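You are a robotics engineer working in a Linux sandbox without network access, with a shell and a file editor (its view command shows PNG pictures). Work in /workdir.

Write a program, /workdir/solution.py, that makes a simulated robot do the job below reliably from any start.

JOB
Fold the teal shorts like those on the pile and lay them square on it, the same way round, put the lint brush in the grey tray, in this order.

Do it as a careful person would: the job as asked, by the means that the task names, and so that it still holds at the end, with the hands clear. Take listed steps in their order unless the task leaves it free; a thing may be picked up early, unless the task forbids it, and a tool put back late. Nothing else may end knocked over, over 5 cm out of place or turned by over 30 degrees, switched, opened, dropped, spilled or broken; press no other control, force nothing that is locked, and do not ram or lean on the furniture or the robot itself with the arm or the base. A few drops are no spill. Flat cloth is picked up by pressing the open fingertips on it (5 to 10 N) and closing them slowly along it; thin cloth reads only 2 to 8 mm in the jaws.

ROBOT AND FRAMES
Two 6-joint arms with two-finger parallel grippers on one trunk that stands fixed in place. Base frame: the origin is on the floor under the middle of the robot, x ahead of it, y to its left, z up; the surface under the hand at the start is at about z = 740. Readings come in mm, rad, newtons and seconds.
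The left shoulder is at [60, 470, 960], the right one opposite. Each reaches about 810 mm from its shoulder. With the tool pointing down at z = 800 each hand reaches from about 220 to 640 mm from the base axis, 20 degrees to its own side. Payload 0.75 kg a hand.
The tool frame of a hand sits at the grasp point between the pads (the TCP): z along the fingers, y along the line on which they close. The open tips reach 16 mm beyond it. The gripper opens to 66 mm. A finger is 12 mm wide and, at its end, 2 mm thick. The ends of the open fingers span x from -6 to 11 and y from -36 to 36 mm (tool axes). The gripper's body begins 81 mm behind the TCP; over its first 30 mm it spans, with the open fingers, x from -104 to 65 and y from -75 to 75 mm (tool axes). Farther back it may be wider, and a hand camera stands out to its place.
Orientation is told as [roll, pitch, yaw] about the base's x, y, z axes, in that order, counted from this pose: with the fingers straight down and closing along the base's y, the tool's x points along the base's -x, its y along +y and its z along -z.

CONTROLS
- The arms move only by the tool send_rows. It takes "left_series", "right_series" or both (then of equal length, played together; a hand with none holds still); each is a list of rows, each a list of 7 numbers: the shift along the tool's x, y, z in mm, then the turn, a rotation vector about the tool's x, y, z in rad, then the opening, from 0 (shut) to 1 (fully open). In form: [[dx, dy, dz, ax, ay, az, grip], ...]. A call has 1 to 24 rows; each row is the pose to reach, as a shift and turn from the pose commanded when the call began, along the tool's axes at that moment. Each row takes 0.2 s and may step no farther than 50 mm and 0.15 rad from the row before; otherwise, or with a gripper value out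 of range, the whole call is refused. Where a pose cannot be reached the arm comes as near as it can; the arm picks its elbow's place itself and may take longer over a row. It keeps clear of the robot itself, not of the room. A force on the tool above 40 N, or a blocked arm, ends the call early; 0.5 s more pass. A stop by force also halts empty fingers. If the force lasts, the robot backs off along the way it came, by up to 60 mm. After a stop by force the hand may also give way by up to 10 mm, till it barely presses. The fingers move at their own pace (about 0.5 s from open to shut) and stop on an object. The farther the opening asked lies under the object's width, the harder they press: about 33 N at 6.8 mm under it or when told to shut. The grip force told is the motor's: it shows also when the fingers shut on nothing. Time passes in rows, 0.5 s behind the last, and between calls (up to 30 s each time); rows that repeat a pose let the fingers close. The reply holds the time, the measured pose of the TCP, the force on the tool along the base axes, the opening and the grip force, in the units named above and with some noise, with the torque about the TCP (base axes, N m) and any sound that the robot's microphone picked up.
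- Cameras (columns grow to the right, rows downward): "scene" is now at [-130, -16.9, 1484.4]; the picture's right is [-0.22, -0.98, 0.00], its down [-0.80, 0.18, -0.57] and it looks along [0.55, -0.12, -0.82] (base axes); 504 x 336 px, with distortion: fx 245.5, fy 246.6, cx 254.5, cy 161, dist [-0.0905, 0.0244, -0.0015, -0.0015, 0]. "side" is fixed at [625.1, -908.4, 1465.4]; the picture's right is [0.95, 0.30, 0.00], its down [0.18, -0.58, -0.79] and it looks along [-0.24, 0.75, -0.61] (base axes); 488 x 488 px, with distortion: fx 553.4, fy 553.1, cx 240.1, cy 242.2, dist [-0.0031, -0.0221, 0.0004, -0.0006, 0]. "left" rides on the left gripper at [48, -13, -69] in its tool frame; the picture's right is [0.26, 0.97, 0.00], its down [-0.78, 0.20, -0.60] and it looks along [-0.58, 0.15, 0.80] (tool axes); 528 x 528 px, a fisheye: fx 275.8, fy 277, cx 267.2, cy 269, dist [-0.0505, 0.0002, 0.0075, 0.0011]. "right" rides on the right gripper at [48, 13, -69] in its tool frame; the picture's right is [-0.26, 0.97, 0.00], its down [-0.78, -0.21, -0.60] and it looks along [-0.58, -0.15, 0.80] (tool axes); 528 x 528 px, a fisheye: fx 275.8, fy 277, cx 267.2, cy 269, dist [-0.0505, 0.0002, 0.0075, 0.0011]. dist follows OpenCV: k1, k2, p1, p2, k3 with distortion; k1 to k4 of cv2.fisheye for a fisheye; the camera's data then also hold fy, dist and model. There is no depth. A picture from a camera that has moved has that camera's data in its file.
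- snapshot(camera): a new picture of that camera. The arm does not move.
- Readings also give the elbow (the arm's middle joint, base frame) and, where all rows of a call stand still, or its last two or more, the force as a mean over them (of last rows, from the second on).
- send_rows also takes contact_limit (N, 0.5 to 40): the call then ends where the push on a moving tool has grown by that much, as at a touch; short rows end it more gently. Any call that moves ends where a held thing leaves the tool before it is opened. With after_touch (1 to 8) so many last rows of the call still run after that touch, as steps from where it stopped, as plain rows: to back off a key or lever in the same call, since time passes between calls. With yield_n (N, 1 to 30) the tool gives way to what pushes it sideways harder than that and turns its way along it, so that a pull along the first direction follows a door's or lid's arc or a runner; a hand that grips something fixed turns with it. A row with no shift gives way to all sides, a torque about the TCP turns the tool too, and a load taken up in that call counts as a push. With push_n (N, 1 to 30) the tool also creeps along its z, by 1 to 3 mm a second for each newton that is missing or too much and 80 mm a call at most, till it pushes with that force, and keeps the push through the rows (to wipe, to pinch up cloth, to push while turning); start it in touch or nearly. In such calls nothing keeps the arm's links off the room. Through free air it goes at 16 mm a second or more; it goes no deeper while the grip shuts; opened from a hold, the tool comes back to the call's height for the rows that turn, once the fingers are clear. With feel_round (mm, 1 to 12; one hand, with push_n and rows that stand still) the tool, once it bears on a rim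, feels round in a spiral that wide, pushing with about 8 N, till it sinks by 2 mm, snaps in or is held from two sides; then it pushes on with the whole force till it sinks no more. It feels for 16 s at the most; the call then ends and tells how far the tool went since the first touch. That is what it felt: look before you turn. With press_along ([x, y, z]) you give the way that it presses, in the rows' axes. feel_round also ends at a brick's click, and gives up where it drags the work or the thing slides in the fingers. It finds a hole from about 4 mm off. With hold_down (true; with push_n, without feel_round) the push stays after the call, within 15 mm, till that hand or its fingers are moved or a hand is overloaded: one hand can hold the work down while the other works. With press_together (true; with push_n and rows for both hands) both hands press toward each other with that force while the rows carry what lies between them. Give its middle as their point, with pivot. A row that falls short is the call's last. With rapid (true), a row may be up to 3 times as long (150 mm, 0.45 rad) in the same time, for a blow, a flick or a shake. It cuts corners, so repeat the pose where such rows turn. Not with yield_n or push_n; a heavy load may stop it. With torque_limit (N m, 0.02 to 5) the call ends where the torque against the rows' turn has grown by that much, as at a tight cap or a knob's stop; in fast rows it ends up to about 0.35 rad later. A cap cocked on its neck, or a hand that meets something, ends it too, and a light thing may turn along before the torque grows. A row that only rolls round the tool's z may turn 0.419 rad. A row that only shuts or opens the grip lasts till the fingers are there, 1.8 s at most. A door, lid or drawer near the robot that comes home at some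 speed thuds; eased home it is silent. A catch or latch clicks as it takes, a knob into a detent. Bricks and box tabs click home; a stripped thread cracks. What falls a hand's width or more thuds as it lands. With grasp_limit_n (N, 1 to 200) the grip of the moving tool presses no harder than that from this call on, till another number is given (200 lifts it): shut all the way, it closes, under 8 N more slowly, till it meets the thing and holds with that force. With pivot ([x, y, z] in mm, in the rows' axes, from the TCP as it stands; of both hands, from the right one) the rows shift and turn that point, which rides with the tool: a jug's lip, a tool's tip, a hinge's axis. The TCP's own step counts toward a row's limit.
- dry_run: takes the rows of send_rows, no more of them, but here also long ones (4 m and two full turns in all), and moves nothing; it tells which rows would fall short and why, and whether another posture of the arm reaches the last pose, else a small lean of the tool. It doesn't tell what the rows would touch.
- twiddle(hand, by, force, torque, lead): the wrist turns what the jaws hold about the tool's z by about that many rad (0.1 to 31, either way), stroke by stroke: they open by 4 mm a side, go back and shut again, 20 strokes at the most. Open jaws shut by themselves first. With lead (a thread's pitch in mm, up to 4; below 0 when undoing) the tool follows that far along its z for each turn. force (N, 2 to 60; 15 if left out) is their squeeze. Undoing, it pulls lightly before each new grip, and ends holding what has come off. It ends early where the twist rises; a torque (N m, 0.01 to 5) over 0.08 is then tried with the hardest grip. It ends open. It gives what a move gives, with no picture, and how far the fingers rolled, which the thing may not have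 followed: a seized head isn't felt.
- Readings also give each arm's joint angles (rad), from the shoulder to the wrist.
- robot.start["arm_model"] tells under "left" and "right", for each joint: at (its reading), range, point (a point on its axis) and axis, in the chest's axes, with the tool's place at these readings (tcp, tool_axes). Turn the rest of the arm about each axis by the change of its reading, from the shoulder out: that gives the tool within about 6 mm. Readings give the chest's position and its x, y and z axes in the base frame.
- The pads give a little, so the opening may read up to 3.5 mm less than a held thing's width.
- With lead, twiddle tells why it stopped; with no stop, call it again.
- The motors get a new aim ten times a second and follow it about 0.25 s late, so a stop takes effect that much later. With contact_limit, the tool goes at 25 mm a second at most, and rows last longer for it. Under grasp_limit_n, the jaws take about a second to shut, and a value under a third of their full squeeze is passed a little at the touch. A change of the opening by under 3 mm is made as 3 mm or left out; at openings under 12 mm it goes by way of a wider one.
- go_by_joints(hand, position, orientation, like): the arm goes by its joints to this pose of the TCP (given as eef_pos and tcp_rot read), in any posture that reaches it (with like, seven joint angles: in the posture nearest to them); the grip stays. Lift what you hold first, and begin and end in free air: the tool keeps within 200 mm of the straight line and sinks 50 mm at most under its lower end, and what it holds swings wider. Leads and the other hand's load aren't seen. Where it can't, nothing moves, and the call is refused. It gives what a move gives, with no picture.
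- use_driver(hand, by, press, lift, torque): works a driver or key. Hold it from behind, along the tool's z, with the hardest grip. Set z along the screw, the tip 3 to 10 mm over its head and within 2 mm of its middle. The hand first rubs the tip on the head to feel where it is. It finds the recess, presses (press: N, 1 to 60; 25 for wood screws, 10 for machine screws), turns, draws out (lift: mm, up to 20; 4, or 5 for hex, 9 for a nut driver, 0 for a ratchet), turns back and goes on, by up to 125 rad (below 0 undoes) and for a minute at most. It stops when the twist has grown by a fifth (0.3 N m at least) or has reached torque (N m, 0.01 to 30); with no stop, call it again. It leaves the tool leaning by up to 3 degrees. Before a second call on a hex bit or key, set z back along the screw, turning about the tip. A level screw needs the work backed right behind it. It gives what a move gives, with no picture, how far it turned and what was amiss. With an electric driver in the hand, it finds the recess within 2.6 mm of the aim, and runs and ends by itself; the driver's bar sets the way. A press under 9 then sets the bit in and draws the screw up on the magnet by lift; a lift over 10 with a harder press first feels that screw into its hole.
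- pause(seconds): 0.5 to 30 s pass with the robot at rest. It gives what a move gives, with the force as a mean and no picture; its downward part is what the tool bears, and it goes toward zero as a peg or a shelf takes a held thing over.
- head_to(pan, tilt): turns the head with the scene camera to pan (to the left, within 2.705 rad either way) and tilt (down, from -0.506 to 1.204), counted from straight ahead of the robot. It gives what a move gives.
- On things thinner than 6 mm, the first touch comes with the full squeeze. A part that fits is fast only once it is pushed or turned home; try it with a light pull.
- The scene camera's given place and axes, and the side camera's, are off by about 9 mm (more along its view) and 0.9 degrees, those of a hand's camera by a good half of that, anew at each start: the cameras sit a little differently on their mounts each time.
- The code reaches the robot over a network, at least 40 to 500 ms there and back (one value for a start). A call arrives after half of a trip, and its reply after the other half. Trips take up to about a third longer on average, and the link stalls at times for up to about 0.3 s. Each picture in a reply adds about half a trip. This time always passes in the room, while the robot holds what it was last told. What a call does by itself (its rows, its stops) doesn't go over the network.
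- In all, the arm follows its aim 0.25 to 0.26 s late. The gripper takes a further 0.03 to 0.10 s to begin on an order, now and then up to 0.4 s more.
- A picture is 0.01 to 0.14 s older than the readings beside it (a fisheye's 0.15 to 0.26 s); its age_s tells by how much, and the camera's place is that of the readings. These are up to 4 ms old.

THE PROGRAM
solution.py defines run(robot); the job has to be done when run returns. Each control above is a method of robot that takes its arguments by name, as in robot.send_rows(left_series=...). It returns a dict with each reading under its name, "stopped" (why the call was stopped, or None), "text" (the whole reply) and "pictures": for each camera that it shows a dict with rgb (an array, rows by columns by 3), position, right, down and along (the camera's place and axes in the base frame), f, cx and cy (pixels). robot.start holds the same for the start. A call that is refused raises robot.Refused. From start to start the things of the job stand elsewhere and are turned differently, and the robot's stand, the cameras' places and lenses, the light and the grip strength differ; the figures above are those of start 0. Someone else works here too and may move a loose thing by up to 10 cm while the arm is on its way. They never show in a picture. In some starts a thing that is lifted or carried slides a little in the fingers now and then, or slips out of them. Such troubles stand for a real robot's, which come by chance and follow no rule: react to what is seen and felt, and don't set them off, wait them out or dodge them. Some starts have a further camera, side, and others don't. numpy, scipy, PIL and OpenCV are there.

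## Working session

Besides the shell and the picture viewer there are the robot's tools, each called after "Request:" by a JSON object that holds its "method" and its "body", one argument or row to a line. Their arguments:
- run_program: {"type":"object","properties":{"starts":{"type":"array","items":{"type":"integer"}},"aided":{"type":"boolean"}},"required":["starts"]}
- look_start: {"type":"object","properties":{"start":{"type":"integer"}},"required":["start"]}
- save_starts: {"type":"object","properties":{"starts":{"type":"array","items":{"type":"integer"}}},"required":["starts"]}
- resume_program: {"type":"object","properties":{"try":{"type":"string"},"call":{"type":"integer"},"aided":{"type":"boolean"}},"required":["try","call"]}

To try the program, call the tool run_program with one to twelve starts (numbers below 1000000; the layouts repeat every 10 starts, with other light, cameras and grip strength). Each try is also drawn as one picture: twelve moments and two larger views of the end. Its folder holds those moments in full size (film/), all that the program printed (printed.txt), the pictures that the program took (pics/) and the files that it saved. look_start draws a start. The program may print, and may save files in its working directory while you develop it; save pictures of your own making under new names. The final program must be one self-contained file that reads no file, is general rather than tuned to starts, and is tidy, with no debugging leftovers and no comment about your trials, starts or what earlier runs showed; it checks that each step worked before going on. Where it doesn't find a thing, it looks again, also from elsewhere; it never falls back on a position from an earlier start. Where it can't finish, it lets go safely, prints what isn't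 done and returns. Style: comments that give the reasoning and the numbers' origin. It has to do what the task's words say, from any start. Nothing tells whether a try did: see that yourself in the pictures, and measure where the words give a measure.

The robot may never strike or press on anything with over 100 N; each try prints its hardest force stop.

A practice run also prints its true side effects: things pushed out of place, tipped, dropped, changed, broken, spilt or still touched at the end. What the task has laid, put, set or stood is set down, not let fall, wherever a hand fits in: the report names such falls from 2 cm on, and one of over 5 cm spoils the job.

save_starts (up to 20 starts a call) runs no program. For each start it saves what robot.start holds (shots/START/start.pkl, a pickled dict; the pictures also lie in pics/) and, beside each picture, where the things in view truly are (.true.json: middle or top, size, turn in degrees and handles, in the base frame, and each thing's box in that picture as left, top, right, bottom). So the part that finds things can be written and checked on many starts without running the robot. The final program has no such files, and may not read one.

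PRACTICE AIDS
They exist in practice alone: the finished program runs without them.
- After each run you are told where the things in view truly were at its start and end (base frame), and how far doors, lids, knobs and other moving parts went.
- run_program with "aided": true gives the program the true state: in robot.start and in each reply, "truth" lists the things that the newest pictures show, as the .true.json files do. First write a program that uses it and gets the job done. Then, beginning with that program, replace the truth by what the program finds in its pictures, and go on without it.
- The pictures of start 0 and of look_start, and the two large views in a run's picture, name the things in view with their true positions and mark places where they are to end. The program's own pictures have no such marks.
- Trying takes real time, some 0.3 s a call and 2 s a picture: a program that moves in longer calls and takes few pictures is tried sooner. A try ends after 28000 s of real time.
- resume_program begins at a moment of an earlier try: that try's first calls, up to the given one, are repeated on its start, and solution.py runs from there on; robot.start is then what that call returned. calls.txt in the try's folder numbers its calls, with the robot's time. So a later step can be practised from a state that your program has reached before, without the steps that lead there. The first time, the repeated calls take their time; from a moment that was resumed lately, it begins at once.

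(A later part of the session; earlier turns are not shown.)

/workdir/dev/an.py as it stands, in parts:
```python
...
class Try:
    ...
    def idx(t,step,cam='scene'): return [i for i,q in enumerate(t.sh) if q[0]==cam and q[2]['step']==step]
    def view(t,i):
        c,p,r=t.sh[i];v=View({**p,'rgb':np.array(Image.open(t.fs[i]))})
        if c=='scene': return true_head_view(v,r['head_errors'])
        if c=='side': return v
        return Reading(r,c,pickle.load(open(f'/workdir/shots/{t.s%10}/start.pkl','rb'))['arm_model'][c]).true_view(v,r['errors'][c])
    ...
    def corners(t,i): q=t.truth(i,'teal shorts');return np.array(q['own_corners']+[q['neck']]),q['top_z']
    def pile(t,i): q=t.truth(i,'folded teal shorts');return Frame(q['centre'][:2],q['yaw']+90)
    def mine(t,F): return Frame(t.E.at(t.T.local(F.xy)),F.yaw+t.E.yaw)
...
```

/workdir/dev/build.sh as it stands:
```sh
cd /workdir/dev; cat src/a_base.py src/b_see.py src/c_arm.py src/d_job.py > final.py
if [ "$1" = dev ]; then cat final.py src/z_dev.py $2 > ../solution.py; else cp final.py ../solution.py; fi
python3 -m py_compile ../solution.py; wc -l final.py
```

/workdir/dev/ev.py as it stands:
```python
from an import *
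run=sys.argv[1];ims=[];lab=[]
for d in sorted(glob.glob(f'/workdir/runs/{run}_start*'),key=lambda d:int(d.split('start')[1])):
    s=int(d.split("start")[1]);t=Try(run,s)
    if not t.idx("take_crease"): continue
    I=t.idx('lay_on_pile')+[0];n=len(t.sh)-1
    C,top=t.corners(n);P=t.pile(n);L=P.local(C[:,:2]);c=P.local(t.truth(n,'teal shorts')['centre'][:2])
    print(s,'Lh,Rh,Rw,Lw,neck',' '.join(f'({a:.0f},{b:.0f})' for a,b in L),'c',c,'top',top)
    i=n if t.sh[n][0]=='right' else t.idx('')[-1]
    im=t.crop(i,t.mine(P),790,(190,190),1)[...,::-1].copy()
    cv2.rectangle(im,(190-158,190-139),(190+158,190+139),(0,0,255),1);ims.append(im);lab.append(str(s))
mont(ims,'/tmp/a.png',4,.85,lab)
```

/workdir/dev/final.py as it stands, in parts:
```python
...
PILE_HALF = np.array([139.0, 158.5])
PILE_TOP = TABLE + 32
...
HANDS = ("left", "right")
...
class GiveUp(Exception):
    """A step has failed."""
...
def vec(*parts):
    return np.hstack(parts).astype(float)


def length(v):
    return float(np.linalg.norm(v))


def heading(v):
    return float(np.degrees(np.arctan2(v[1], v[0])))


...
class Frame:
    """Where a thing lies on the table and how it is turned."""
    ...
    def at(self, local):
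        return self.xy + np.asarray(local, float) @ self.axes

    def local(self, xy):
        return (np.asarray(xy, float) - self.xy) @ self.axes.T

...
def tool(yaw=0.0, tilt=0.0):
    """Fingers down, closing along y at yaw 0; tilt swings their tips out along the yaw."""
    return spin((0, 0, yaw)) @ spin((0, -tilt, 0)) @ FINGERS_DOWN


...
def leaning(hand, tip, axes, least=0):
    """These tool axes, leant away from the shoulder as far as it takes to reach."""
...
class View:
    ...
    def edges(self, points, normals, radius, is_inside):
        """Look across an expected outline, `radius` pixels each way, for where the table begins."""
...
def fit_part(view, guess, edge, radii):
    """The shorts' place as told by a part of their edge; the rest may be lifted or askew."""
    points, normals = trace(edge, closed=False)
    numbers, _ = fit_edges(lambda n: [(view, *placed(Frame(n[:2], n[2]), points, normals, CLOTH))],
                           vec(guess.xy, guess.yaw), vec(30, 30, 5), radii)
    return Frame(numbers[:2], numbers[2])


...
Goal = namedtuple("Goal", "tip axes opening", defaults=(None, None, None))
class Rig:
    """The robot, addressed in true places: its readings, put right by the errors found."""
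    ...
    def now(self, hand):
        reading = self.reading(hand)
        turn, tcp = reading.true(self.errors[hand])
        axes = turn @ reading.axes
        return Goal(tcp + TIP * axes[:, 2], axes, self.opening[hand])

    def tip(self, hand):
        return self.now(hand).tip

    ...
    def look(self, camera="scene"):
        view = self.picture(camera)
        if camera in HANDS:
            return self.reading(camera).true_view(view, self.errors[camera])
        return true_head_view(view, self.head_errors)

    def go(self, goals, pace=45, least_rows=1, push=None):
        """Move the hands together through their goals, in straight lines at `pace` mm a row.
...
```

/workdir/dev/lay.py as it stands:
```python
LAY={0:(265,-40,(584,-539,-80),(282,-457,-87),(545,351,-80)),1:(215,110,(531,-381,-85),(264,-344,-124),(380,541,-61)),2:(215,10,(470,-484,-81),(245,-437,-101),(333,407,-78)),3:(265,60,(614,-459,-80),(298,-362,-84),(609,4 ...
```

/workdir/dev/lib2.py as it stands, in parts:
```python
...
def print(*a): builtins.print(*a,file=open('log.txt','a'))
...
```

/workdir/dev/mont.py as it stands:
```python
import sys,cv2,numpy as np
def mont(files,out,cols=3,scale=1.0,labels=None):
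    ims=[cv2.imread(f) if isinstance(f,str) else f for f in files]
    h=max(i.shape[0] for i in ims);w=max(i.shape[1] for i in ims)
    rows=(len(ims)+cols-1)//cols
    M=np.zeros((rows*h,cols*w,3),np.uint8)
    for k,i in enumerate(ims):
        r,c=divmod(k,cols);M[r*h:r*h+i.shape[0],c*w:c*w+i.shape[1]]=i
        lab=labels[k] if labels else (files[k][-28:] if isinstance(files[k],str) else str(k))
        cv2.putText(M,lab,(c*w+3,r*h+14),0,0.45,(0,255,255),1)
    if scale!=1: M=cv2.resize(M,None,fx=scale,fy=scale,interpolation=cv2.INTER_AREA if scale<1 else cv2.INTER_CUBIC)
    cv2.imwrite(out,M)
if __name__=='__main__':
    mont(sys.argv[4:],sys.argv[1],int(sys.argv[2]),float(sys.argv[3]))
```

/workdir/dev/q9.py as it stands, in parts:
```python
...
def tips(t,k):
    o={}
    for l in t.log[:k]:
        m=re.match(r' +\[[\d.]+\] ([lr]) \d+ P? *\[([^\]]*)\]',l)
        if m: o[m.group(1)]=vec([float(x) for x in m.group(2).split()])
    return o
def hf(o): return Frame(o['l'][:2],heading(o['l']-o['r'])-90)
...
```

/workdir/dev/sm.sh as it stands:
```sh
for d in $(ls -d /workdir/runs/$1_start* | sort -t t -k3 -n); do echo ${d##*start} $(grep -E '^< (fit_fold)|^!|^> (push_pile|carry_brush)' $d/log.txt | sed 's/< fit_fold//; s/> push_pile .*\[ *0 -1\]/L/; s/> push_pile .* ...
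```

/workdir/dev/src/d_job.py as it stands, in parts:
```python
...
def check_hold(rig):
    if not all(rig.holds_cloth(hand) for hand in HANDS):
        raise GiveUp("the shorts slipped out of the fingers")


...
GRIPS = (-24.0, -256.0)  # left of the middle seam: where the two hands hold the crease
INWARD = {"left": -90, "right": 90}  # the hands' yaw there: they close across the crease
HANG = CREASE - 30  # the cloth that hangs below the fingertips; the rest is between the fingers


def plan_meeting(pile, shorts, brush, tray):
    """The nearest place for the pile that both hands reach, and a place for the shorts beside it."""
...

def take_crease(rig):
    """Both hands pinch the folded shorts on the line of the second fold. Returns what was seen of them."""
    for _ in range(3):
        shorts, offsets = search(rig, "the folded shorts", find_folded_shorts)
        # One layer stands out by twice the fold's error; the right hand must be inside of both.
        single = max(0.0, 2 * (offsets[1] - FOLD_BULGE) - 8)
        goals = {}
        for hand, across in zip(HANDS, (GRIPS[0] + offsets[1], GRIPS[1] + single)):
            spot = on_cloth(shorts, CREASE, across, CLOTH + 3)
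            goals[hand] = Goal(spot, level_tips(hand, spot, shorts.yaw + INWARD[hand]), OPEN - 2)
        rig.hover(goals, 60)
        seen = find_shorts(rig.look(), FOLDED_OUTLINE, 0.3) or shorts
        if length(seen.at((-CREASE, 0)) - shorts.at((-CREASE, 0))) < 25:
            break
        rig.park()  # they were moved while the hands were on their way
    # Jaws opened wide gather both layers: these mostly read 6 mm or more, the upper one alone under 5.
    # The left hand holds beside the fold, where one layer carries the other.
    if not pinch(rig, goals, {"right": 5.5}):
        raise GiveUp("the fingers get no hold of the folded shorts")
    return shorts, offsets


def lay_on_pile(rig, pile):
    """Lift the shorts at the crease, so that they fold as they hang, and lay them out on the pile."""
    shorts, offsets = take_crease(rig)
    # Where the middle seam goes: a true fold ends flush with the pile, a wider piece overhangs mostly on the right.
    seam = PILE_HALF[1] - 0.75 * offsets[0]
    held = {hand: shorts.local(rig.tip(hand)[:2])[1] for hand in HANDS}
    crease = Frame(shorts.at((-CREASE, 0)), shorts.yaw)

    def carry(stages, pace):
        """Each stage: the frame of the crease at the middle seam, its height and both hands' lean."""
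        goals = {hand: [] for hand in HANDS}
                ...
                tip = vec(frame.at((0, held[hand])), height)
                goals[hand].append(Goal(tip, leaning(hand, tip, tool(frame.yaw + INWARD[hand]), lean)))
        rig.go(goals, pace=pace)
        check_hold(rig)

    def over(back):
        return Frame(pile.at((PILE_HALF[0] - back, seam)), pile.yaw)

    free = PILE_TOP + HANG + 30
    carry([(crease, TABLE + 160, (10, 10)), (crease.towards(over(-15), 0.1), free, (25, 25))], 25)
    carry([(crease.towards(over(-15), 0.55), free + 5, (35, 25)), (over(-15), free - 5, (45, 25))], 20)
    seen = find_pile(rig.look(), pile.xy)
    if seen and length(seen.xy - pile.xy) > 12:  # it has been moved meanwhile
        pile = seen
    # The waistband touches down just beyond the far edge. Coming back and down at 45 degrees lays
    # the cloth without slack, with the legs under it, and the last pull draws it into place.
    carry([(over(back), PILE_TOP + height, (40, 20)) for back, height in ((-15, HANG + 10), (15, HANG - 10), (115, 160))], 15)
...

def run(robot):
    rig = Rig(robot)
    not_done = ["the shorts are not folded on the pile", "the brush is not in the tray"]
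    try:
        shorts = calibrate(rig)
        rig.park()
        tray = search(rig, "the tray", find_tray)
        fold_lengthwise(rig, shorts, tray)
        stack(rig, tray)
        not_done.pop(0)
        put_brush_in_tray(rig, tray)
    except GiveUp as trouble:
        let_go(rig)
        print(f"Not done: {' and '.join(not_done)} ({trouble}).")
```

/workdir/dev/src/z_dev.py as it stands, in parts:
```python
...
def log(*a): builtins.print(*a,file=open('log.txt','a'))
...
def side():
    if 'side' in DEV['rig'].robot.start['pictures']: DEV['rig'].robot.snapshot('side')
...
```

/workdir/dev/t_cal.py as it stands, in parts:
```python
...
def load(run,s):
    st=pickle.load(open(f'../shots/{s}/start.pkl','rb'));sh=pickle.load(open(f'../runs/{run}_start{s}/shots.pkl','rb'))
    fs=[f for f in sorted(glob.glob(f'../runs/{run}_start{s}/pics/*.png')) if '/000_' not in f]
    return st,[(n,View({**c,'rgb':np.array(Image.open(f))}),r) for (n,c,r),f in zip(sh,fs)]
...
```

View /tmp/a.png

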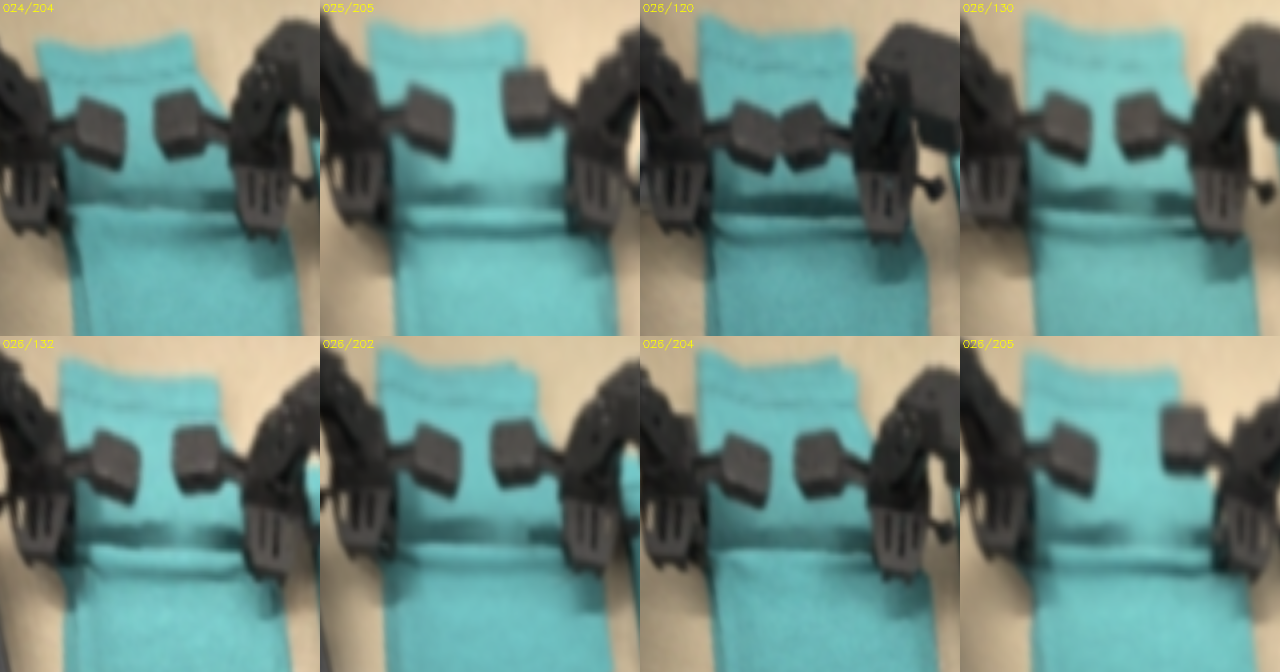

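```bash
cd /workdir/dev && cat >> q9.py <<'E'
print()
WAIST_END=np.array([(-40,-93),(0,-93),(0,93),(-70,93)],float)
for a in sys.argv[1:]:
    run,s=a.split('/');t=Try(run,int(s))
    i=t.idx('take_crease')[-1];r=t.sh[i][2];rig.reply=r;rig.errors=r['errors'];rig.robot.start=pickle.load(open(f'/workdir/shots/{int(s)%10}/start.pkl','rb'))
    o0={h[0]:rig.tip(h) for h in HANDS};k=[j for j,l in enumerate(t.log) if l.startswith('< lay_on_pile')][0];o1=tips(t,k-4)
    i1=max(t.idx('lay_on_pile')+t.idx('take_crease'))+1
    M=lambda i:[t.mine(Frame(c[:2],0)).xy for c in t.corners(i)[0]]
    B=hf(o1).local(M(i1));F=hf(o0)
    W=fit_part(t.view(i),Frame(F.at((265,-70)),F.yaw),WAIST_END,(10,5,3,2));m=F.local(W.xy)
    mid=vec((max(B[2][0],B[3][0])+B[4][0])/2,(min(B[2][1],B[3][1])+B[4][1])/2)
    print(s,'seen',m,round(W.yaw-F.yaw,1),'laid mid',mid,'diff',mid-m,'neck diff',B[4]-m)
E
python3 q9.py 024/204 025/205 026/120 026/130 026/132 026/202 026/204 026/205| sed 's/\.\]/]/g; s/\. / /g; s/  */ /g; s/\[ /[/g' | tail -8
```

```text
204 seen [243 -55] 1.1 laid mid [234 -42] diff [-9 13] neck diff [-29 107]
205 seen [262 -63] 0.3 laid mid [251 -62] diff [-10 1] neck diff [-16 99]
120 seen [259 -75] -1.0 laid mid [257 -80] diff [-2 -5] neck diff [-8 93]
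130 seen [260 -83] -1.2 laid mid [258 -89] diff [-2 -5] neck diff [-6 90]
132 seen [251 -77] -2.2 laid mid [250 -86] diff [-1 -9] neck diff [-1 89]
202 seen [263 -73] -1.1 laid mid [259 -82] diff [-4 -9] neck diff [-15 88]
204 seen [264 -73] -0.0 laid mid [264 -83] diff [-1 -10] neck diff [-12 87]
205 seen [257 -82] -1.6 laid mid [252 -87] diff [-6 -6] neck diff [-7 91]
```

```bash
cd /workdir/dev; python3 - <<'E'
def sub(f,a,b):
    s=open(f).read();assert s.count(a)==1,(f,a,s.count(a));open(f,'w').write(s.replace(a,b))
D='src/d_job.py'
sub(D,'''on the line of the second fold. Returns what was seen of them."""''','''on the line of the second fold."""''')
sub(D,'''        raise GiveUp("the fingers get no hold of the folded shorts")
    return shorts, offsets
''','''        raise GiveUp("the fingers get no hold of the folded shorts")
''')
sub(D,'''the rest is between the fingers
''','''the rest is between the fingers
WAIST_END = np.array([(-40, -93), (0, -93), (0, 93), (-70, 93)], float)  # once folded, about the waistband's middle
WAIST_HELD = np.array([260.0, -72.0])  # where that middle shows from the left fingertips after an even pinch (measured)
''')
s=open(D).read()
a=s.index('    shorts, offsets = take_crease(rig)');b=s.index('    free = PILE_TOP + HANG + 30')
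s=s[:a]+'''    take_crease(rig)
    left, right = (rig.tip(hand)[:2] for hand in HANDS)
    crease = Frame(left, heading(left - right) - 90)
    # The two pinches never draw in quite the same, and the waistband will land as askew as it lies now.
    waist = fit_part(rig.look(), Frame(crease.at(WAIST_HELD), crease.yaw), WAIST_END, (10, 5, 3, 2))
    ahead, aside = np.clip(crease.local(waist.xy) - WAIST_HELD, -30, 30)

    def carry(stages, pace):
        """Each stage: the frame of the crease at the left hand, its height and both hands' lean."""
        goals = {hand: [] for hand in HANDS}
        for frame, height, leans in stages:
            for hand, across, lean in zip(HANDS, (0, -length(left - right)), leans):
                tip = vec(frame.at((0, across)), height)
                goals[hand].append(Goal(tip, leaning(hand, tip, tool(frame.yaw + INWARD[hand]), lean)))
        rig.go(goals, pace=pace)
        check_hold(rig)

    def over(back):
        """The crease so far back from the pile's far edge. A shift and a turn share out the skew among all edges."""
        aim = Frame(pile.at((-0.75 * ahead, -0.6 * aside)), pile.yaw - np.degrees(0.6 * aside / HANG))
        return Frame(aim.at((PILE_HALF[0] - back, PILE_HALF[1] + GRIPS[0] + 3)), aim.yaw)

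'''+s[b:]
open(D,'w').write(s)
E
cat > x_log.py <<'E'
_fp=fit_part
def fit_part(view,guess,edge,radii):
    r=_fp(view,guess,edge,radii)
    if edge is WAIST_END: log('WAIST',guess.local(r.xy),round(r.yaw-guess.yaw,1))
    return r
E
sh build.sh dev x_log.py; sed -n '/^def take_crease/,/^# ------.*brush/p' final.py
```

```text
1177 final.py
def take_crease(rig):
    """Both hands pinch the folded shorts on the line of the second fold."""
    for _ in range(3):
        shorts, offsets = search(rig, "the folded shorts", find_folded_shorts)
        # One layer stands out by twice the fold's error; the right hand must be inside of both.
        single = max(0.0, 2 * (offsets[1] - FOLD_BULGE) - 8)
        goals = {}
        for hand, across in zip(HANDS, (GRIPS[0] + offsets[1], GRIPS[1] + single)):
            spot = on_cloth(shorts, CREASE, across, CLOTH + 3)
            goals[hand] = Goal(spot, level_tips(hand, spot, shorts.yaw + INWARD[hand]), OPEN - 2)
        rig.hover(goals, 60)
        seen = find_shorts(rig.look(), FOLDED_OUTLINE, 0.3) or shorts
        if length(seen.at((-CREASE, 0)) - shorts.at((-CREASE, 0))) < 25:
            break
        rig.park()  # they were moved while the hands were on their way
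    # Jaws opened wide gather both layers: these mostly read 6 mm or more, the upper one alone under 5.
    # The left hand holds beside the fold, where one layer carries the other.
    if not pinch(rig, goals, {"right": 5.5}):
        raise GiveUp("the fingers get no hold of the folded shorts")


def lay_on_pile(rig, pile):
    """Lift the shorts at the crease, so that they fold as they hang, and lay them out on the pile."""
    take_crease(rig)
    left, right = (rig.tip(hand)[:2] for hand in HANDS)
    crease = Frame(left, heading(left - right) - 90)
    # The two pinches never draw in quite the same, and the waistband will land as askew as it lies now.
    waist = fit_part(rig.look(), Frame(crease.at(WAIST_HELD), crease.yaw), WAIST_END, (10, 5, 3, 2))
    ahead, aside = np.clip(crease.local(waist.xy) - WAIST_HELD, -30, 30)

    def carry(stages, pace):
        """Each stage: the frame of the crease at the left hand, its height and both hands' lean."""
        goals = {hand: [] for hand in HANDS}
        for frame, height, leans in stages:
            for hand, across, lean in zip(HANDS, (0, -length(left - right)), leans):
                tip = vec(frame.at((0, across)), height)
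                goals[hand].append(Goal(tip, leaning(hand, tip, tool(frame.yaw + INWARD[hand]), lean)))
        rig.go(goals, pace=pace)
        check_hold(rig)

    def over(back):
        """The crease so far back from the pile's far edge. A shift and a turn share out the skew among all edges."""
        aim = Frame(pile.at((-0.75 * ahead, -0.6 * aside)), pile.yaw - np.degrees(0.6 * aside / HANG))
        return Frame(aim.at((PILE_HALF[0] - back, PILE_HALF[1] + GRIPS[0] + 3)), aim.yaw)

    free = PILE_TOP + HANG + 30
    carry([(crease, TABLE + 160, (10, 10)), (crease.towards(over(-15), 0.1), free, (25, 25))], 25)
    carry([(crease.towards(over(-15), 0.55), free + 5, (35, 25)), (over(-15), free - 5, (45, 25))], 20)
    seen = find_pile(rig.look(), pile.xy)
    if seen and length(seen.xy - pile.xy) > 12:  # it has been moved meanwhile
        pile = seen
    # The waistband touches down just beyond the far edge. Coming back and down at 45 degrees lays
    # the cloth without slack, with the legs under it, and the last pull draws it into place.
    carry([(over(back), PILE_TOP + height, (40, 20)) for back, height in ((-15, HANG + 10), (15, HANG - 10), (115, 160))], 15)
    carry([(over(back), PILE_TOP + height, (35, 10)) for back, height in ((195, 80), (245, 30))], 15)
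    for _ in range(2):
        carry([(over(HANG + 8), PILE_TOP + 16, (35, 10))], 15)
    rig.go(dict.fromkeys(HANDS, Goal(opening=36)))
    rig.shift(HANDS, vec(vec(-25, 0) @ pile.axes, 70), pace=20)


# ---------------------------------------------------------------- the brush
```

Request:
{"method": "run_program", "body": {
  "starts": [220,221,222,223,224,225,226,227,228,229],
  "aided": true
}}

```text
start 220: the program ran to its end; ended at 285 s after 191 calls; force stops 0; side effects: none; picture: runs/028_start220/film.png
truly, at the start (base frame, mm): teal shorts middle [503.0, -40.0, 743.0], its own corners (two of the hem, then the upper outer ends) [[265.0, 277.0, 746.0], [265.0, -357.0, 746.0], [744.0, -239.0, 747.0], [744.0, 154.0, 751.0]], the middle of its top edge [745.0, -40.0, 742.0], 100% lying open; lint brush middle [282.0, -457.0, 751.0], turned -87.0 degrees; spare tray top [545.0, 351.0, 744.0], turned -80.0 degrees
truly, at the end (base frame, mm): teal shorts middle [549.0, -523.0, 781.0], its own corners (two of the hem, then the upper outer ends) [[625.0, -687.0, 772.0], [646.0, -689.0, 781.0], [721.0, -538.0, 775.0], [708.0, -552.0, 789.0]], the middle of its top edge [676.0, -362.0, 794.0], 32% lying open; lint brush middle [559.0, 351.0, 755.0], turned -170.0 degrees; spare tray top [545.0, 351.0, 744.0], turned -80.0 degrees; flow valve middle [110.0, 740.0, 761.0], turned 0.0 degrees; folded teal shorts middle [575.0, -538.0, 764.0], turned -79.0 degrees; flow valve middle [60.0, 740.0, 761.0], turned 0.0 degrees; folded teal shorts middle [569.0, -535.0, 748.0], turned -82.0 degrees; valve block middle [60.0, 740.0, 747.0], turned 0.0 degrees; flow valve middle [10.0, 740.0, 761.0], turned 0.0 degrees; red cartridge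 middle [120.0, 890.0, 781.0], turned 0.0 degrees; grey tray middle [545.0, 351.0, 754.0], turned -80.0 degrees

start 221: the program ran to its end; ended at 252 s after 188 calls; force stops 0; side effects: none; picture: runs/028_start221/film.png
truly, at the start (base frame, mm): teal shorts middle [453.0, 110.0, 743.0], its own corners (two of the hem, then the upper outer ends) [[215.0, 427.0, 746.0], [215.0, -207.0, 746.0], [694.0, -89.0, 747.0], [694.0, 304.0, 751.0]], the middle of its top edge [695.0, 110.0, 742.0], 100% lying open; lint brush middle [264.0, -344.0, 751.0], turned -124.0 degrees; spare tray top [380.0, 541.0, 744.0], turned -61.0 degrees; grey tray middle [380.0, 541.0, 754.0], turned -61.0 degrees; folded teal shorts middle [531.0, -381.0, 764.0], turned -85.0 degrees; folded teal shorts middle [524.0, -376.0, 748.0], turned -88.0 degrees
truly, at the end (base frame, mm): teal shorts middle [503.0, -350.0, 781.0], its own corners (two of the hem, then the upper outer ends) [[585.0, -509.0, 773.0], [619.0, -492.0, 776.0], [676.0, -370.0, 774.0], [664.0, -377.0, 789.0]], the middle of its top edge [631.0, -189.0, 789.0], 32% lying open; lint brush middle [384.0, 540.0, 755.0], turned -150.0 degrees; spare tray top [380.0, 540.0, 744.0], turned -61.0 degrees; grey tray middle [380.0, 540.0, 754.0], turned -61.0 degrees; folded teal shorts middle [524.0, -366.0, 764.0], turned -80.0 degrees; folded teal shorts middle [517.0, -363.0, 748.0], turned -82.0 degrees

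start 222: the program ran to its end; ended at 367 s after 214 calls; force stops 0; side effects: none; picture: runs/028_start222/film.png
truly, at the start (base frame, mm): teal shorts middle [453.0, 10.0, 743.0], its own corners (two of the hem, then the upper outer ends) [[215.0, 327.0, 746.0], [215.0, -307.0, 746.0], [694.0, -189.0, 747.0], [694.0, 204.0, 751.0]], the middle of its top edge [695.0, 10.0, 742.0], 100% lying open; lint brush middle [245.0, -437.0, 751.0], turned -101.0 degrees; spare tray top [333.0, 407.0, 744.0], turned -78.0 degrees; grey tray middle [333.0, 407.0, 754.0], turned -78.0 degrees; folded teal shorts middle [469.0, -484.0, 764.0], turned -81.0 degrees; folded teal shorts middle [462.0, -480.0, 748.0], turned -84.0 degrees
truly, at the end (base frame, mm): teal shorts middle [440.0, -463.0, 782.0], its own corners (two of the hem, then the upper outer ends) [[470.0, -602.0, 777.0], [530.0, -621.0, 777.0], [620.0, -481.0, 777.0], [598.0, -486.0, 790.0]], the middle of its top edge [569.0, -300.0, 791.0], 31% lying open; lint brush middle [344.0, 408.0, 755.0], turned -168.0 degrees; spare tray top [333.0, 407.0, 744.0], turned -78.0 degrees; grey tray middle [333.0, 407.0, 754.0], turned -78.0 degrees; folded teal shorts middle [476.0, -477.0, 764.0], turned -78.0 degrees; folded teal shorts middle [469.0, -475.0, 748.0], turned -81.0 degrees; flow valve middle [60.0, 790.0, 761.0], turned 0.0 degrees; flow valve middle [10.0, 790.0, 761.0], turned 0.0 degrees; valve block middle [10.0, 790.0, 747.0], turned 0.0 degrees

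start 223: the program ran to its end; ended at 327 s after 195 calls; force stops 0; side effects: none; picture: runs/028_start223/film.png
truly, at the start (base frame, mm): teal shorts middle [503.0, 60.0, 743.0], its own corners (two of the hem, then the upper outer ends) [[265.0, 377.0, 746.0], [265.0, -257.0, 746.0], [744.0, -139.0, 747.0], [744.0, 254.0, 751.0]], the middle of its top edge [745.0, 60.0, 742.0], 100% lying open; lint brush middle [298.0, -362.0, 751.0], turned -84.0 degrees; spare tray top [609.0, 457.0, 744.0], turned -57.0 degrees
truly, at the end (base frame, mm): teal shorts middle [577.0, -444.0, 782.0], its own corners (two of the hem, then the upper outer ends) [[648.0, -591.0, 773.0], [692.0, -592.0, 778.0], [749.0, -463.0, 774.0], [739.0, -472.0, 788.0]], the middle of its top edge [703.0, -285.0, 794.0], 31% lying open; lint brush middle [614.0, 459.0, 755.0], turned -148.0 degrees; spare tray top [609.0, 457.0, 744.0], turned -57.0 degrees; flow valve middle [110.0, 840.0, 761.0], turned 0.0 degrees; folded teal shorts middle [607.0, -456.0, 764.0], turned -78.0 degrees; folded teal shorts middle [599.0, -452.0, 748.0], turned -80.0 degrees; flow valve middle [60.0, 840.0, 761.0], turned 0.0 degrees; valve block middle [60.0, 840.0, 747.0], turned 0.0 degrees; grey tray middle [609.0, 457.0, 754.0], turned -57.0 degrees

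start 224: the program ran to its end; ended at 280 s after 199 calls; force stops 0; side effects: none; picture: runs/028_start224/film.png
truly, at the start (base frame, mm): teal shorts middle [453.0, 110.0, 743.0], its own corners (two of the hem, then the upper outer ends) [[215.0, 427.0, 746.0], [215.0, -207.0, 746.0], [695.0, -88.0, 747.0], [694.0, 305.0, 751.0]], the middle of its top edge [695.0, 110.0, 742.0], 100% lying open; lint brush middle [282.0, -419.0, 751.0], turned -90.0 degrees; spare tray top [467.0, 529.0, 744.0], turned -90.0 degrees; grey tray middle [467.0, 529.0, 754.0], turned -90.0 degrees
truly, at the end (base frame, mm): teal shorts middle [533.0, -400.0, 782.0], its own corners (two of the hem, then the upper outer ends) [[595.0, -542.0, 774.0], [648.0, -545.0, 779.0], [705.0, -389.0, 776.0], [696.0, -419.0, 783.0]], the middle of its top edge [647.0, -230.0, 796.0], 32% lying open; lint brush middle [481.0, 529.0, 755.0], turned 179.0 degrees; spare tray top [467.0, 529.0, 744.0], turned -90.0 degrees; grey tray middle [467.0, 529.0, 754.0], turned -90.0 degrees; folded teal shorts middle [556.0, -411.0, 764.0], turned -74.0 degrees; folded teal shorts middle [550.0, -408.0, 748.0], turned -76.0 degrees

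start 225: the program ran to its end; ended at 303 s after 215 calls; force stops 0; side effects: none; picture: runs/028_start225/film.png
truly, at the start (base frame, mm): teal shorts middle [503.0, 60.0, 743.0], its own corners (two of the hem, then the upper outer ends) [[265.0, 377.0, 746.0], [265.0, -257.0, 746.0], [744.0, -139.0, 747.0], [744.0, 254.0, 751.0]], the middle of its top edge [745.0, 60.0, 742.0], 100% lying open; lint brush middle [354.0, -441.0, 751.0], turned -128.0 degrees; spare tray top [560.0, 508.0, 744.0], turned -60.0 degrees; grey tray middle [560.0, 508.0, 754.0], turned -60.0 degrees
truly, at the end (base frame, mm): teal shorts middle [603.0, -420.0, 781.0], its own corners (two of the hem, then the upper outer ends) [[687.0, -578.0, 776.0], [729.0, -549.0, 775.0], [770.0, -419.0, 774.0], [767.0, -443.0, 781.0]], the middle of its top edge [717.0, -254.0, 792.0], 33% lying open; lint brush middle [572.0, 505.0, 755.0], turned -150.0 degrees; spare tray top [560.0, 508.0, 744.0], turned -60.0 degrees; grey tray middle [560.0, 508.0, 754.0], turned -60.0 degrees; flow valve middle [110.0, 840.0, 761.0], turned 0.0 degrees; flow valve middle [60.0, 840.0, 761.0], turned 0.0 degrees; valve block middle [60.0, 840.0, 747.0], turned 0.0 degrees

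start 226: the program ran to its end; ended at 358 s after 220 calls; force stops 0; side effects: none; picture: runs/028_start226/film.png
truly, at the start (base frame, mm): teal shorts middle [453.0, 60.0, 743.0], its own corners (two of the hem, then the upper outer ends) [[215.0, 377.0, 746.0], [215.0, -257.0, 746.0], [694.0, -139.0, 747.0], [694.0, 254.0, 751.0]], the middle of its top edge [695.0, 60.0, 742.0], 100% lying open; lint brush middle [250.0, -435.0, 751.0], turned -86.0 degrees; spare tray top [540.0, 489.0, 744.0], turned -68.0 degrees; folded teal shorts middle [500.0, -438.0, 764.0], turned -95.0 degrees; folded teal shorts middle [494.0, -432.0, 748.0], turned -98.0 degrees; grey tray middle [540.0, 489.0, 754.0], turned -68.0 degrees
truly, at the end (base frame, mm): teal shorts middle [458.0, -415.0, 780.0], its own corners (two of the hem, then the upper outer ends) [[504.0, -592.0, 765.0], [539.0, -586.0, 775.0], [618.0, -463.0, 775.0], [615.0, -462.0, 790.0]], the middle of its top edge [608.0, -274.0, 791.0], 32% lying open; lint brush middle [549.0, 488.0, 755.0], turned -158.0 degrees; spare tray top [540.0, 489.0, 744.0], turned -68.0 degrees; folded teal shorts middle [486.0, -434.0, 764.0], turned -89.0 degrees; folded teal shorts middle [480.0, -430.0, 748.0], turned -92.0 degrees; grey tray middle [540.0, 489.0, 754.0], turned -68.0 degrees

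start 227: the program ran to its end; ended at 361 s after 210 calls; force stops 0; side effects: none; picture: runs/028_start227/film.png
truly, at the start (base frame, mm): teal shorts middle [503.0, 110.0, 743.0], its own corners (two of the hem, then the upper outer ends) [[265.0, 427.0, 746.0], [265.0, -207.0, 746.0], [745.0, -88.0, 747.0], [744.0, 305.0, 751.0]], the middle of its top edge [745.0, 110.0, 742.0], 100% lying open; lint brush middle [388.0, -326.0, 751.0], turned -112.0 degrees; spare tray top [441.0, 556.0, 744.0], turned -104.0 degrees; grey tray middle [441.0, 556.0, 754.0], turned -104.0 degrees
truly, at the end (base frame, mm): teal shorts middle [594.0, -374.0, 781.0], its own corners (two of the hem, then the upper outer ends) [[610.0, -536.0, 773.0], [696.0, -534.0, 776.0], [765.0, -405.0, 774.0], [744.0, -421.0, 790.0]], the middle of its top edge [733.0, -229.0, 796.0], 32% lying open; lint brush middle [451.0, 550.0, 755.0], turned 165.0 degrees; spare tray top [441.0, 556.0, 744.0], turned -104.0 degrees; grey tray middle [441.0, 556.0, 754.0], turned -104.0 degrees

start 228: the program ran to its end; ended at 49 s after 42 calls; force stops 1, the hardest at 48 N; side effects: none; picture: runs/028_start228/film.png
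truly, at the start (base frame, mm): teal shorts middle [453.0, 110.0, 743.0], its own corners (two of the hem, then the upper outer ends) [[215.0, 427.0, 746.0], [215.0, -207.0, 746.0], [694.0, -89.0, 747.0], [694.0, 304.0, 751.0]], the middle of its top edge [695.0, 110.0, 742.0], 100% lying open; lint brush middle [285.0, -400.0, 751.0], turned -69.0 degrees; spare tray top [408.0, 530.0, 744.0], turned -116.0 degrees; grey tray middle [408.0, 530.0, 754.0], turned -116.0 degrees; folded teal shorts middle [576.0, -376.0, 764.0], turned -99.0 degrees; folded teal shorts middle [571.0, -370.0, 748.0], turned -101.0 degrees
truly, at the end (base frame, mm): teal shorts middle [453.0, 110.0, 742.0], its own corners (two of the hem, then the upper outer ends) [[215.0, 426.0, 743.0], [215.0, -208.0, 744.0], [695.0, -89.0, 745.0], [694.0, 305.0, 750.0]], the middle of its top edge [695.0, 110.0, 742.0], 100% lying open; lint brush middle [285.0, -400.0, 751.0], turned -69.0 degrees; spare tray top [408.0, 530.0, 744.0], turned -116.0 degrees; grey tray middle [408.0, 530.0, 754.0], turned -116.0 degrees; folded teal shorts middle [576.0, -376.0, 764.0], turned -99.0 degrees
Not done: the shorts are not folded on the pile and the brush is not in the tray (stopped in row 3 (left hand): the force on the tool passed its limit at 48 N (the readings are from after the stop); the commanded pose is now the measured one).

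start 229: the program ran to its end; ended at 269 s after 190 calls; force stops 0; side effects: none; picture: runs/028_start229/film.png
truly, at the start (base frame, mm): teal shorts middle [453.0, 10.0, 743.0], its own corners (two of the hem, then the upper outer ends) [[215.0, 327.0, 746.0], [215.0, -307.0, 746.0], [694.0, -189.0, 747.0], [694.0, 204.0, 751.0]], the middle of its top edge [695.0, 10.0, 742.0], 100% lying open; lint brush middle [284.0, -496.0, 751.0], turned -77.0 degrees; spare tray top [377.0, 450.0, 744.0], turned -90.0 degrees; grey tray middle [377.0, 450.0, 754.0], turned -90.0 degrees
truly, at the end (base frame, mm): teal shorts middle [531.0, -482.0, 781.0], its own corners (two of the hem, then the upper outer ends) [[629.0, -633.0, 774.0], [658.0, -625.0, 772.0], [702.0, -489.0, 774.0], [692.0, -498.0, 788.0]], the middle of its top edge [644.0, -313.0, 794.0], 32% lying open; lint brush middle [388.0, 449.0, 755.0], turned -180.0 degrees; spare tray top [377.0, 450.0, 744.0], turned -90.0 degrees; grey tray middle [377.0, 450.0, 754.0], turned -90.0 degrees; folded teal shorts middle [558.0, -496.0, 764.0], turned -75.0 degrees; folded teal shorts middle [552.0, -494.0, 748.0], turned -78.0 degrees; flow valve middle [60.0, 790.0, 761.0], turned 0.0 degrees; valve block middle [10.0, 790.0, 747.0], turned 0.0 degrees
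```

```bash
cd /workdir/dev && cut -c1-200 ../runs/028_start228/log.txt | sed -n '/< calibrate/,$p'; python3 ev.py 028; sh sm.sh 028; grep -h WAIST ../runs/028_*/log.txt | tr '\n' ' '
```

```text
< calibrate F(700,104,-0.0)
      [33.4] l 16  [ 293.5  585.  1011.8] e [ 3.5 -2.5  1.8] F [-2.9 -2.3 -2.6] w 65.9 0.0 
      [33.4] r 16  [ 287.6 -594.4 1003.2] e [-2.4 -6.9 -6.8] F [-5.5  3.4 -3.3] w 65.9 0.0 
< find_tray F(416,522,-25.8)
> fold_lengthwise  F(700,104,-0.0) F(416,522,-25.8)
> take_hem_corner  F(700,104,-0.0) F(416,522,-25.8)
> pinch  
      [36.1] l 7  [248.1 423.5 804.2] e [7.4 9.5 1.7] F [ 0.4 -0.3  4. ] w 42.1 0.1 
      [37.1] l 2  [241.6 416.7 758.1] e [ 0.9  2.7 -0.4] F [1.4 0.  3.4] w 42.1 0.1 
      [38.1] l 2  [239.  413.4 752.4] e [-1.7 -0.6  0.9] F [1.5 0.8 4.3] w 42.1 0.1 
      [39.7] l 3  [239.4 413.6 748.1] e [0.5 0.2 7.6] F [-0.4  1.   6.2] w 42.0 0.2 stopped in row 3 (left hand): the force on the tool passed its limit at 48 N (the readings
! pinch Stopped('stopped in row 3 (left hand): the force on the tool passed its limit at 48 N (the readings are from after the stop); the commanded pose is now the measured one')
! take_hem_corner Stopped('stopped in row 3 (left hand): the force on the tool passed its limit at 48 N (the readings are from after the stop); the commanded pose is now the measured one')
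! fold_lengthwise Stopped('stopped in row 3 (left hand): the force on the tool passed its limit at 48 N (the readings are from after the stop); the commanded pose is now the measured one')
> let_go 
      [40.6] l 1  [238.3 413.9 748.9] e [-1.2  0.3  0.8] F [-0.8  0.8 -2. ] w 50.0 0.1 
      [40.6] r 1  [ 287.9 -595.4 1003.9] e [ 0. -0. -0.] F [-1.   1.4 -1.7] w 65.9 0.0 
      [43.0] l 9  [ 290.4  579.8 1010.6] e [ 0.4 -7.7  0.6] F [-4.7 -3.6 -4.1] w 65.9 0.2 
      [43.0] r 9  [ 292.1 -587.5 1009.6] e [ 2.1 -0.  -0.4] F [ 6.9 -2.7  3.3] w 65.9 0.2 
< let_go None
   #13 SH [[215,426,743],[215,-208,744],[695,-89,745],[694,305,750]] n[695,110,742] top757 B(285,-400,751,-69,t0) T(408,530,-26) P(576,-376,-9)
< find_pile F(578,-381,-9.0)
      [45.6] r 8  [ 547.5 -373.6  996.9] e [-0.8  2.2 -3.1] F [-11.   -2.2  -2.9] w 65.9 0.2 
      [49.2] l 9  [ 289.   587.8 1007.7] e [-1.   0.3 -2.3] F [-4.2 -1.8 -2.3] w 65.9 0.0 
      [49.2] r 9  [ 289.2 -591.3 1012.4] e [-0.8 -3.8  2.4] F [ 4.8 -4.1  1.5] w 65.9 0.1 
END 133.76611471176147
220 Lh,Rh,Rw,Lw,neck (21,-156) (41,-162) (143,-28) (128,-39) (133,153) c [-23.  20.] top 804.0
221 Lh,Rh,Rw,Lw,neck (35,-151) (72,-141) (149,-30) (136,-35) (136,156) c [-18.  19.] top 808.0
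222 Lh,Rh,Rw,Lw,neck (-32,-121) (23,-152) (140,-34) (117,-34) (128,154) c [-32.  21.] top 814.0
223 Lh,Rh,Rw,Lw,neck (12,-141) (55,-151) (137,-36) (126,-43) (129,147) c [-27.  18.] top 812.0
224 Lh,Rh,Rw,Lw,neck (1,-137) (52,-154) (149,-20) (132,-46) (137,149) c [-19.  17.] top 809.0
225 Lh,Rh,Rw,Lw,neck (19,-149) (67,-132) (140,-17) (131,-39) (132,156) c [-21.  25.] top 803.0
226 Lh,Rh,Rw,Lw,neck (15,-158) (50,-153) (131,-31) (128,-30) (125,158) c [-28.  19.] top 802.0
227 Lh,Rh,Rw,Lw,neck (-17,-143) (69,-147) (147,-23) (125,-38) (127,155) c [-22.  20.] top 813.0
229 Lh,Rh,Rw,Lw,neck (33,-151) (63,-150) (141,-31) (129,-37) (130,155) c [-22.  21.] top 805.0
220 [97.9 96.7] [96. 95.5] [91.3 93.7] [-10.6 -4.5] [-15.3 -16.6] [-12.6 -9.2] [-18.7 -5.1] L L Br Bl l7.3/26 r7.6/22
221 [107.2 105.3] [ 92.5 100. ] [-14. -9.2] [-13.3 -20.5] [-13.9 -9.8] [-13.6 -4.6] L Br Bl l6.6/20 r7.4/20
222 [78.5 87.7] [-14.8 -12.4] [-14.8 -17.2] [-13.7 -7.7] [-7.7 3.5] L L Br Bl l6.2/18 r7.3/28
223 [91.7 96.4] [-14. -6.3] [-16.2 -14.2] [-13.6 -7.4] [-18. -4.4] L L N Br Bl l4.0/21 r8.5/18
224 [ 93.6 100.1] [-11.6 -14.1] [-12.3 -16.5] [ -4.9 -10.1] [-11.2 -6.4] L Br N L Bl l6.6/19 r8.0/30
225 [97. 95.6] [95. 95.] [-14. -12.] [-14.3 -16. ] [-9.9 -7. ] Br [-13. -5.9] L N L Br Bl l8.1/26 r6.9/23
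226 [95.9 96.6] [-13.3 -9.6] [-13.7 -16.7] [ -8. -11.4] [-11.5 -4.1] L L Br N Bl l8.2/19 r8.6/32
227 [83. 88.4] [-14.9 -9.3] [-14.9 -14.6] [-13.3 -9.1] Br [-15.9 -3.9] L N Br Bl l8.4/30 r8.4/8
228 ! pinch Stopped('stopped in row ! take_hem_corner Stopped('stop ! fold_lengthwise Stopped('stop
229 [93.4 96.5] [-13.5 -7.4] [-14.8 -11.4] [-13. -9.] [-15.6 -2. ] L L N Br Bl l7.8/25 r7.0/28
WAIST [2.1 0.7] -0.6 WAIST [-0.8  7.8] 0.0 WAIST [ 0.9 -6.7] -1.2 WAIST [-2.1 -2.6] -1.3 WAIST [-2.4  8.2] -0.6 WAIST [ 1.9 10.5] -0.4 WAIST [1.3 0.6] -0.7 WAIST [ 1.8 -5.2] -0.6 WAIST [ 3.5 -2.5] -0.8 
```

View /workdir/runs/028_start228/film.png

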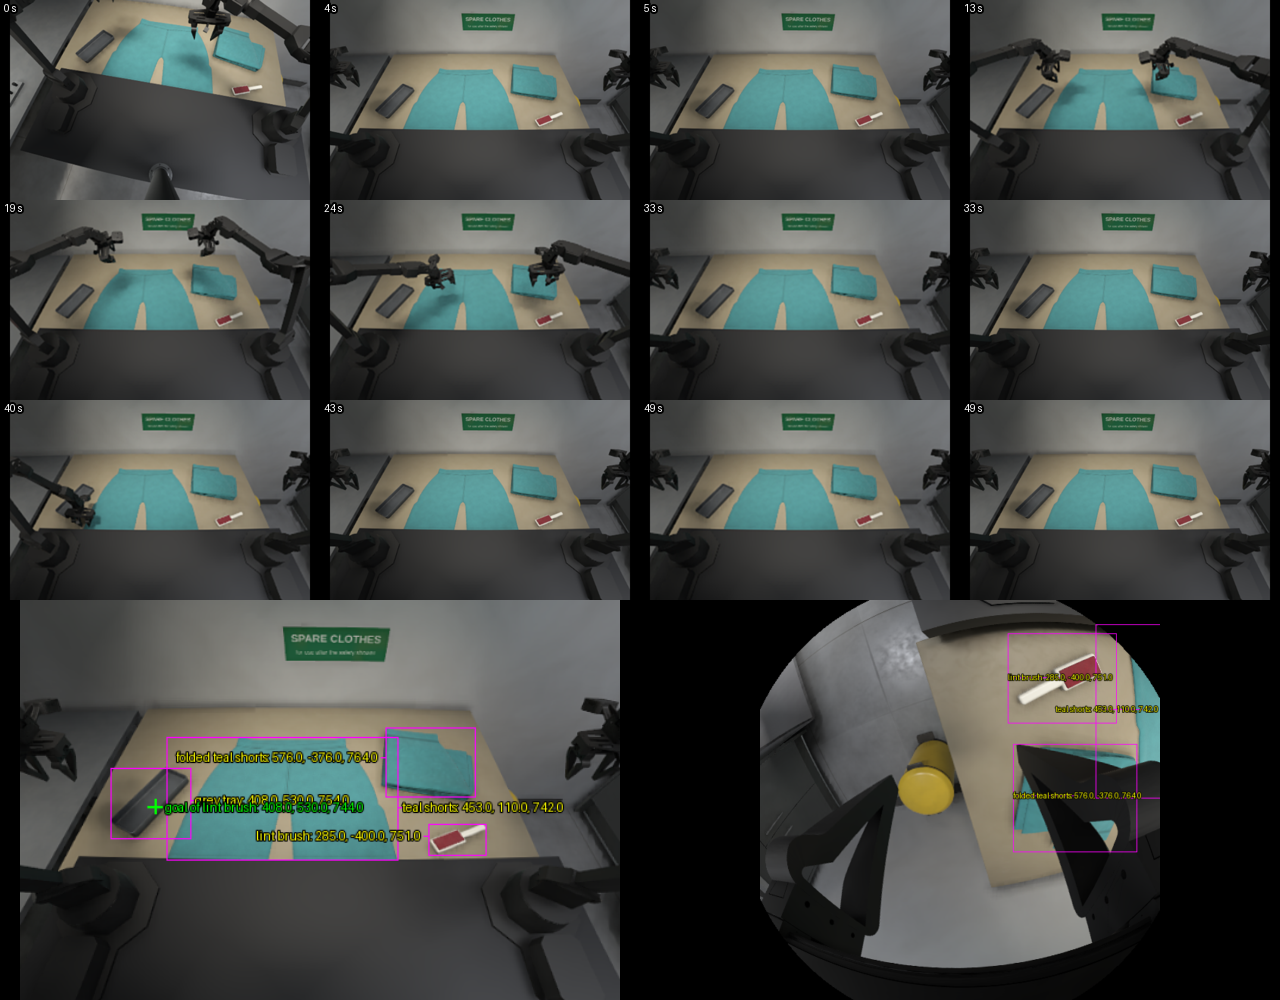

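```bash
cd /workdir/dev && tail -14 ../runs/028_start228/calls.txt | head -8; python3 - <<'E'
from an import *
import re
t=Try('028',228);r=t.sh[-1][2];np.set_printoptions(precision=1)
print(r['errors']['left'],r['head_errors'])
open('x_228.py','w').write('ERR='+repr({h:r['errors'][h].tolist() for h in HANDS})+'''
def run(robot):
    rig=Rig(robot);rig.errors={h:vec(ERR[h]) for h in HANDS};rig.opening['left']=42
    z=rig.tip('left')[2]
    for k in range(9):
        try: rig.go({'left':Goal(vec(rig.tip('left')[:2],rig.tip('left')[2]-1.7))},least_rows=3)
        except Stopped: pass
        log('   T',rig.reply['left_ft_torque'],rig.reply['left_eef_pos'],rig.reply['left_tcp_rot'])
        if rig.reply['left_contact_force'][2]>16: break
    rig.look('left');side()
''')
o=[]
for d in sorted(glob.glob('/workdir/runs/02[3678]_start*')):
    L=open(d+'/log.txt').read().split('> pinch')[1].split('< pinch')[0].splitlines();P=[l for l in L if ' P [' in l]
    if P: o.append((float(P[-1].split('P [')[1].split(']')[0].split()[2]),d[-3:]))
print(sorted(o))
E
sh build.sh dev x_228.py
```

```text
29 28.3 s snapshot
30 33.4 s send_rows
31 33.5 s snapshot
32 36.1 s send_rows
33 37.1 s send_rows
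34 38.1 s send_rows
35 39.7 s send_rows
36 40.6 s send_rows
[-2.3  0.8 -1.   4.9  1.6  1.8  0.  -0.3  0.1  3.9 -5.7 -7.6  2.8 -0.1  7.5] [-0.6  0.4 -0.3  2.8 -1.8 -7.1]
[(736.2, '203'), (736.6, '223'), (737.0, '222'), (737.2, '220'), (737.7, '204'), (738.2, '204'), (738.7, '202'), (738.8, '202'), (739.1, '226'), (739.2, '214'), (739.2, '221'), (739.5, '213'), (739.8, '205'), (739.9, '201'), (739.9, '212'), (740.1, '120'), (740.1, '205'), (740.3, '227'), (740.6, '215'), (740.7, '210'), (741.0, '130'), (741.0, '132'), (741.2, '206'), (741.3, '224'), (741.5, '207'), (741.5, '219'), (741.6, '211'), (741.6, '218'), (741.9, '225'), (741.9, '229'), (742.0, '216'), (742.5, '209'), (742.7, '200'), (743.7, '217'), (744.4, '208')]
1177 final.py
```

Request:
{"method": "resume_program", "body": {
  "try": "028_start228",
  "call": 34,
  "aided": true
}}

```text
start 228: the program ran to its end; ended at 44 s after 6 calls; force stops 0; side effects: spare pair is still touched; picture: runs/029_start228/film.png
truly, at the start (base frame, mm): teal shorts middle [453.0, 110.0, 743.0], its own corners (two of the hem, then the upper outer ends) [[215.0, 427.0, 746.0], [215.0, -207.0, 746.0], [694.0, -89.0, 747.0], [694.0, 304.0, 751.0]], the middle of its top edge [695.0, 110.0, 742.0], 100% lying open; lint brush middle [285.0, -400.0, 751.0], turned -69.0 degrees; spare tray top [408.0, 530.0, 744.0], turned -116.0 degrees; grey tray middle [408.0, 530.0, 754.0], turned -116.0 degrees; folded teal shorts middle [576.0, -376.0, 764.0], turned -99.0 degrees; folded teal shorts middle [571.0, -370.0, 748.0], turned -101.0 degrees
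truly, at the end (base frame, mm): teal shorts middle [453.0, 110.0, 742.0], its own corners (two of the hem, then the upper outer ends) [[216.0, 428.0, 744.0], [215.0, -208.0, 744.0], [695.0, -89.0, 745.0], [694.0, 305.0, 750.0]], the middle of its top edge [695.0, 110.0, 742.0], 100% lying open; lint brush middle [285.0, -400.0, 751.0], turned -69.0 degrees; spare tray top [408.0, 530.0, 744.0], turned -116.0 degrees; grey tray middle [408.0, 530.0, 754.0], turned -116.0 degrees; folded teal shorts middle [576.0, -376.0, 764.0], turned -99.0 degrees
```

```bash
cd /workdir/dev && cut -c1-200 ../runs/029_start228/log.txt; python3 - <<'E'
from an import *
fs=sorted(glob.glob('/workdir/runs/029_start228/pics/*.png'));print(fs)
ims=[cv2.imread(f) for f in fs if '/000_' not in f];mont(ims,'/tmp/a.png',2,1,['']*len(ims))
E
```

```text
      [39.2] l 3  [238.5 413.4 750.2] e [-0.4  0.1 -0.4] F [1.5 0.3 4. ] w 42.1 0.1 
   T [0.07, 0.23, -0.09] [239.0, 414.5, 758.8] [0.017, 0.185, -0.15]
      [40.4] l 3  [238.7 413.3 748.9] e [ 0.3 -0.1  0.4] F [ 1.9 -0.3  5.8] w 42.1 0.0 
   T [0.03, 0.21, -0.02] [239.2, 414.3, 757.5] [0.017, 0.185, -0.15]
      [41.5] l 3  [238.8 413.4 748.4] e [0.  0.1 1.2] F [-2.   0.5 11.9] w 42.0 0.0 
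   T [-0.19, 0.15, 0.0] [239.2, 414.3, 757.0] [0.016, 0.185, -0.154]
      [42.7] l 3  [239.1 413.5 747.9] e [0.3 0.1 1.3] F [-1.2  1.9 25.7] w 41.9 0.0 
   T [-0.39, 0.3, -0.06] [239.5, 414.3, 756.6] [0.014, 0.183, -0.162]
['/workdir/runs/029_start228/pics/047_left.png']
```

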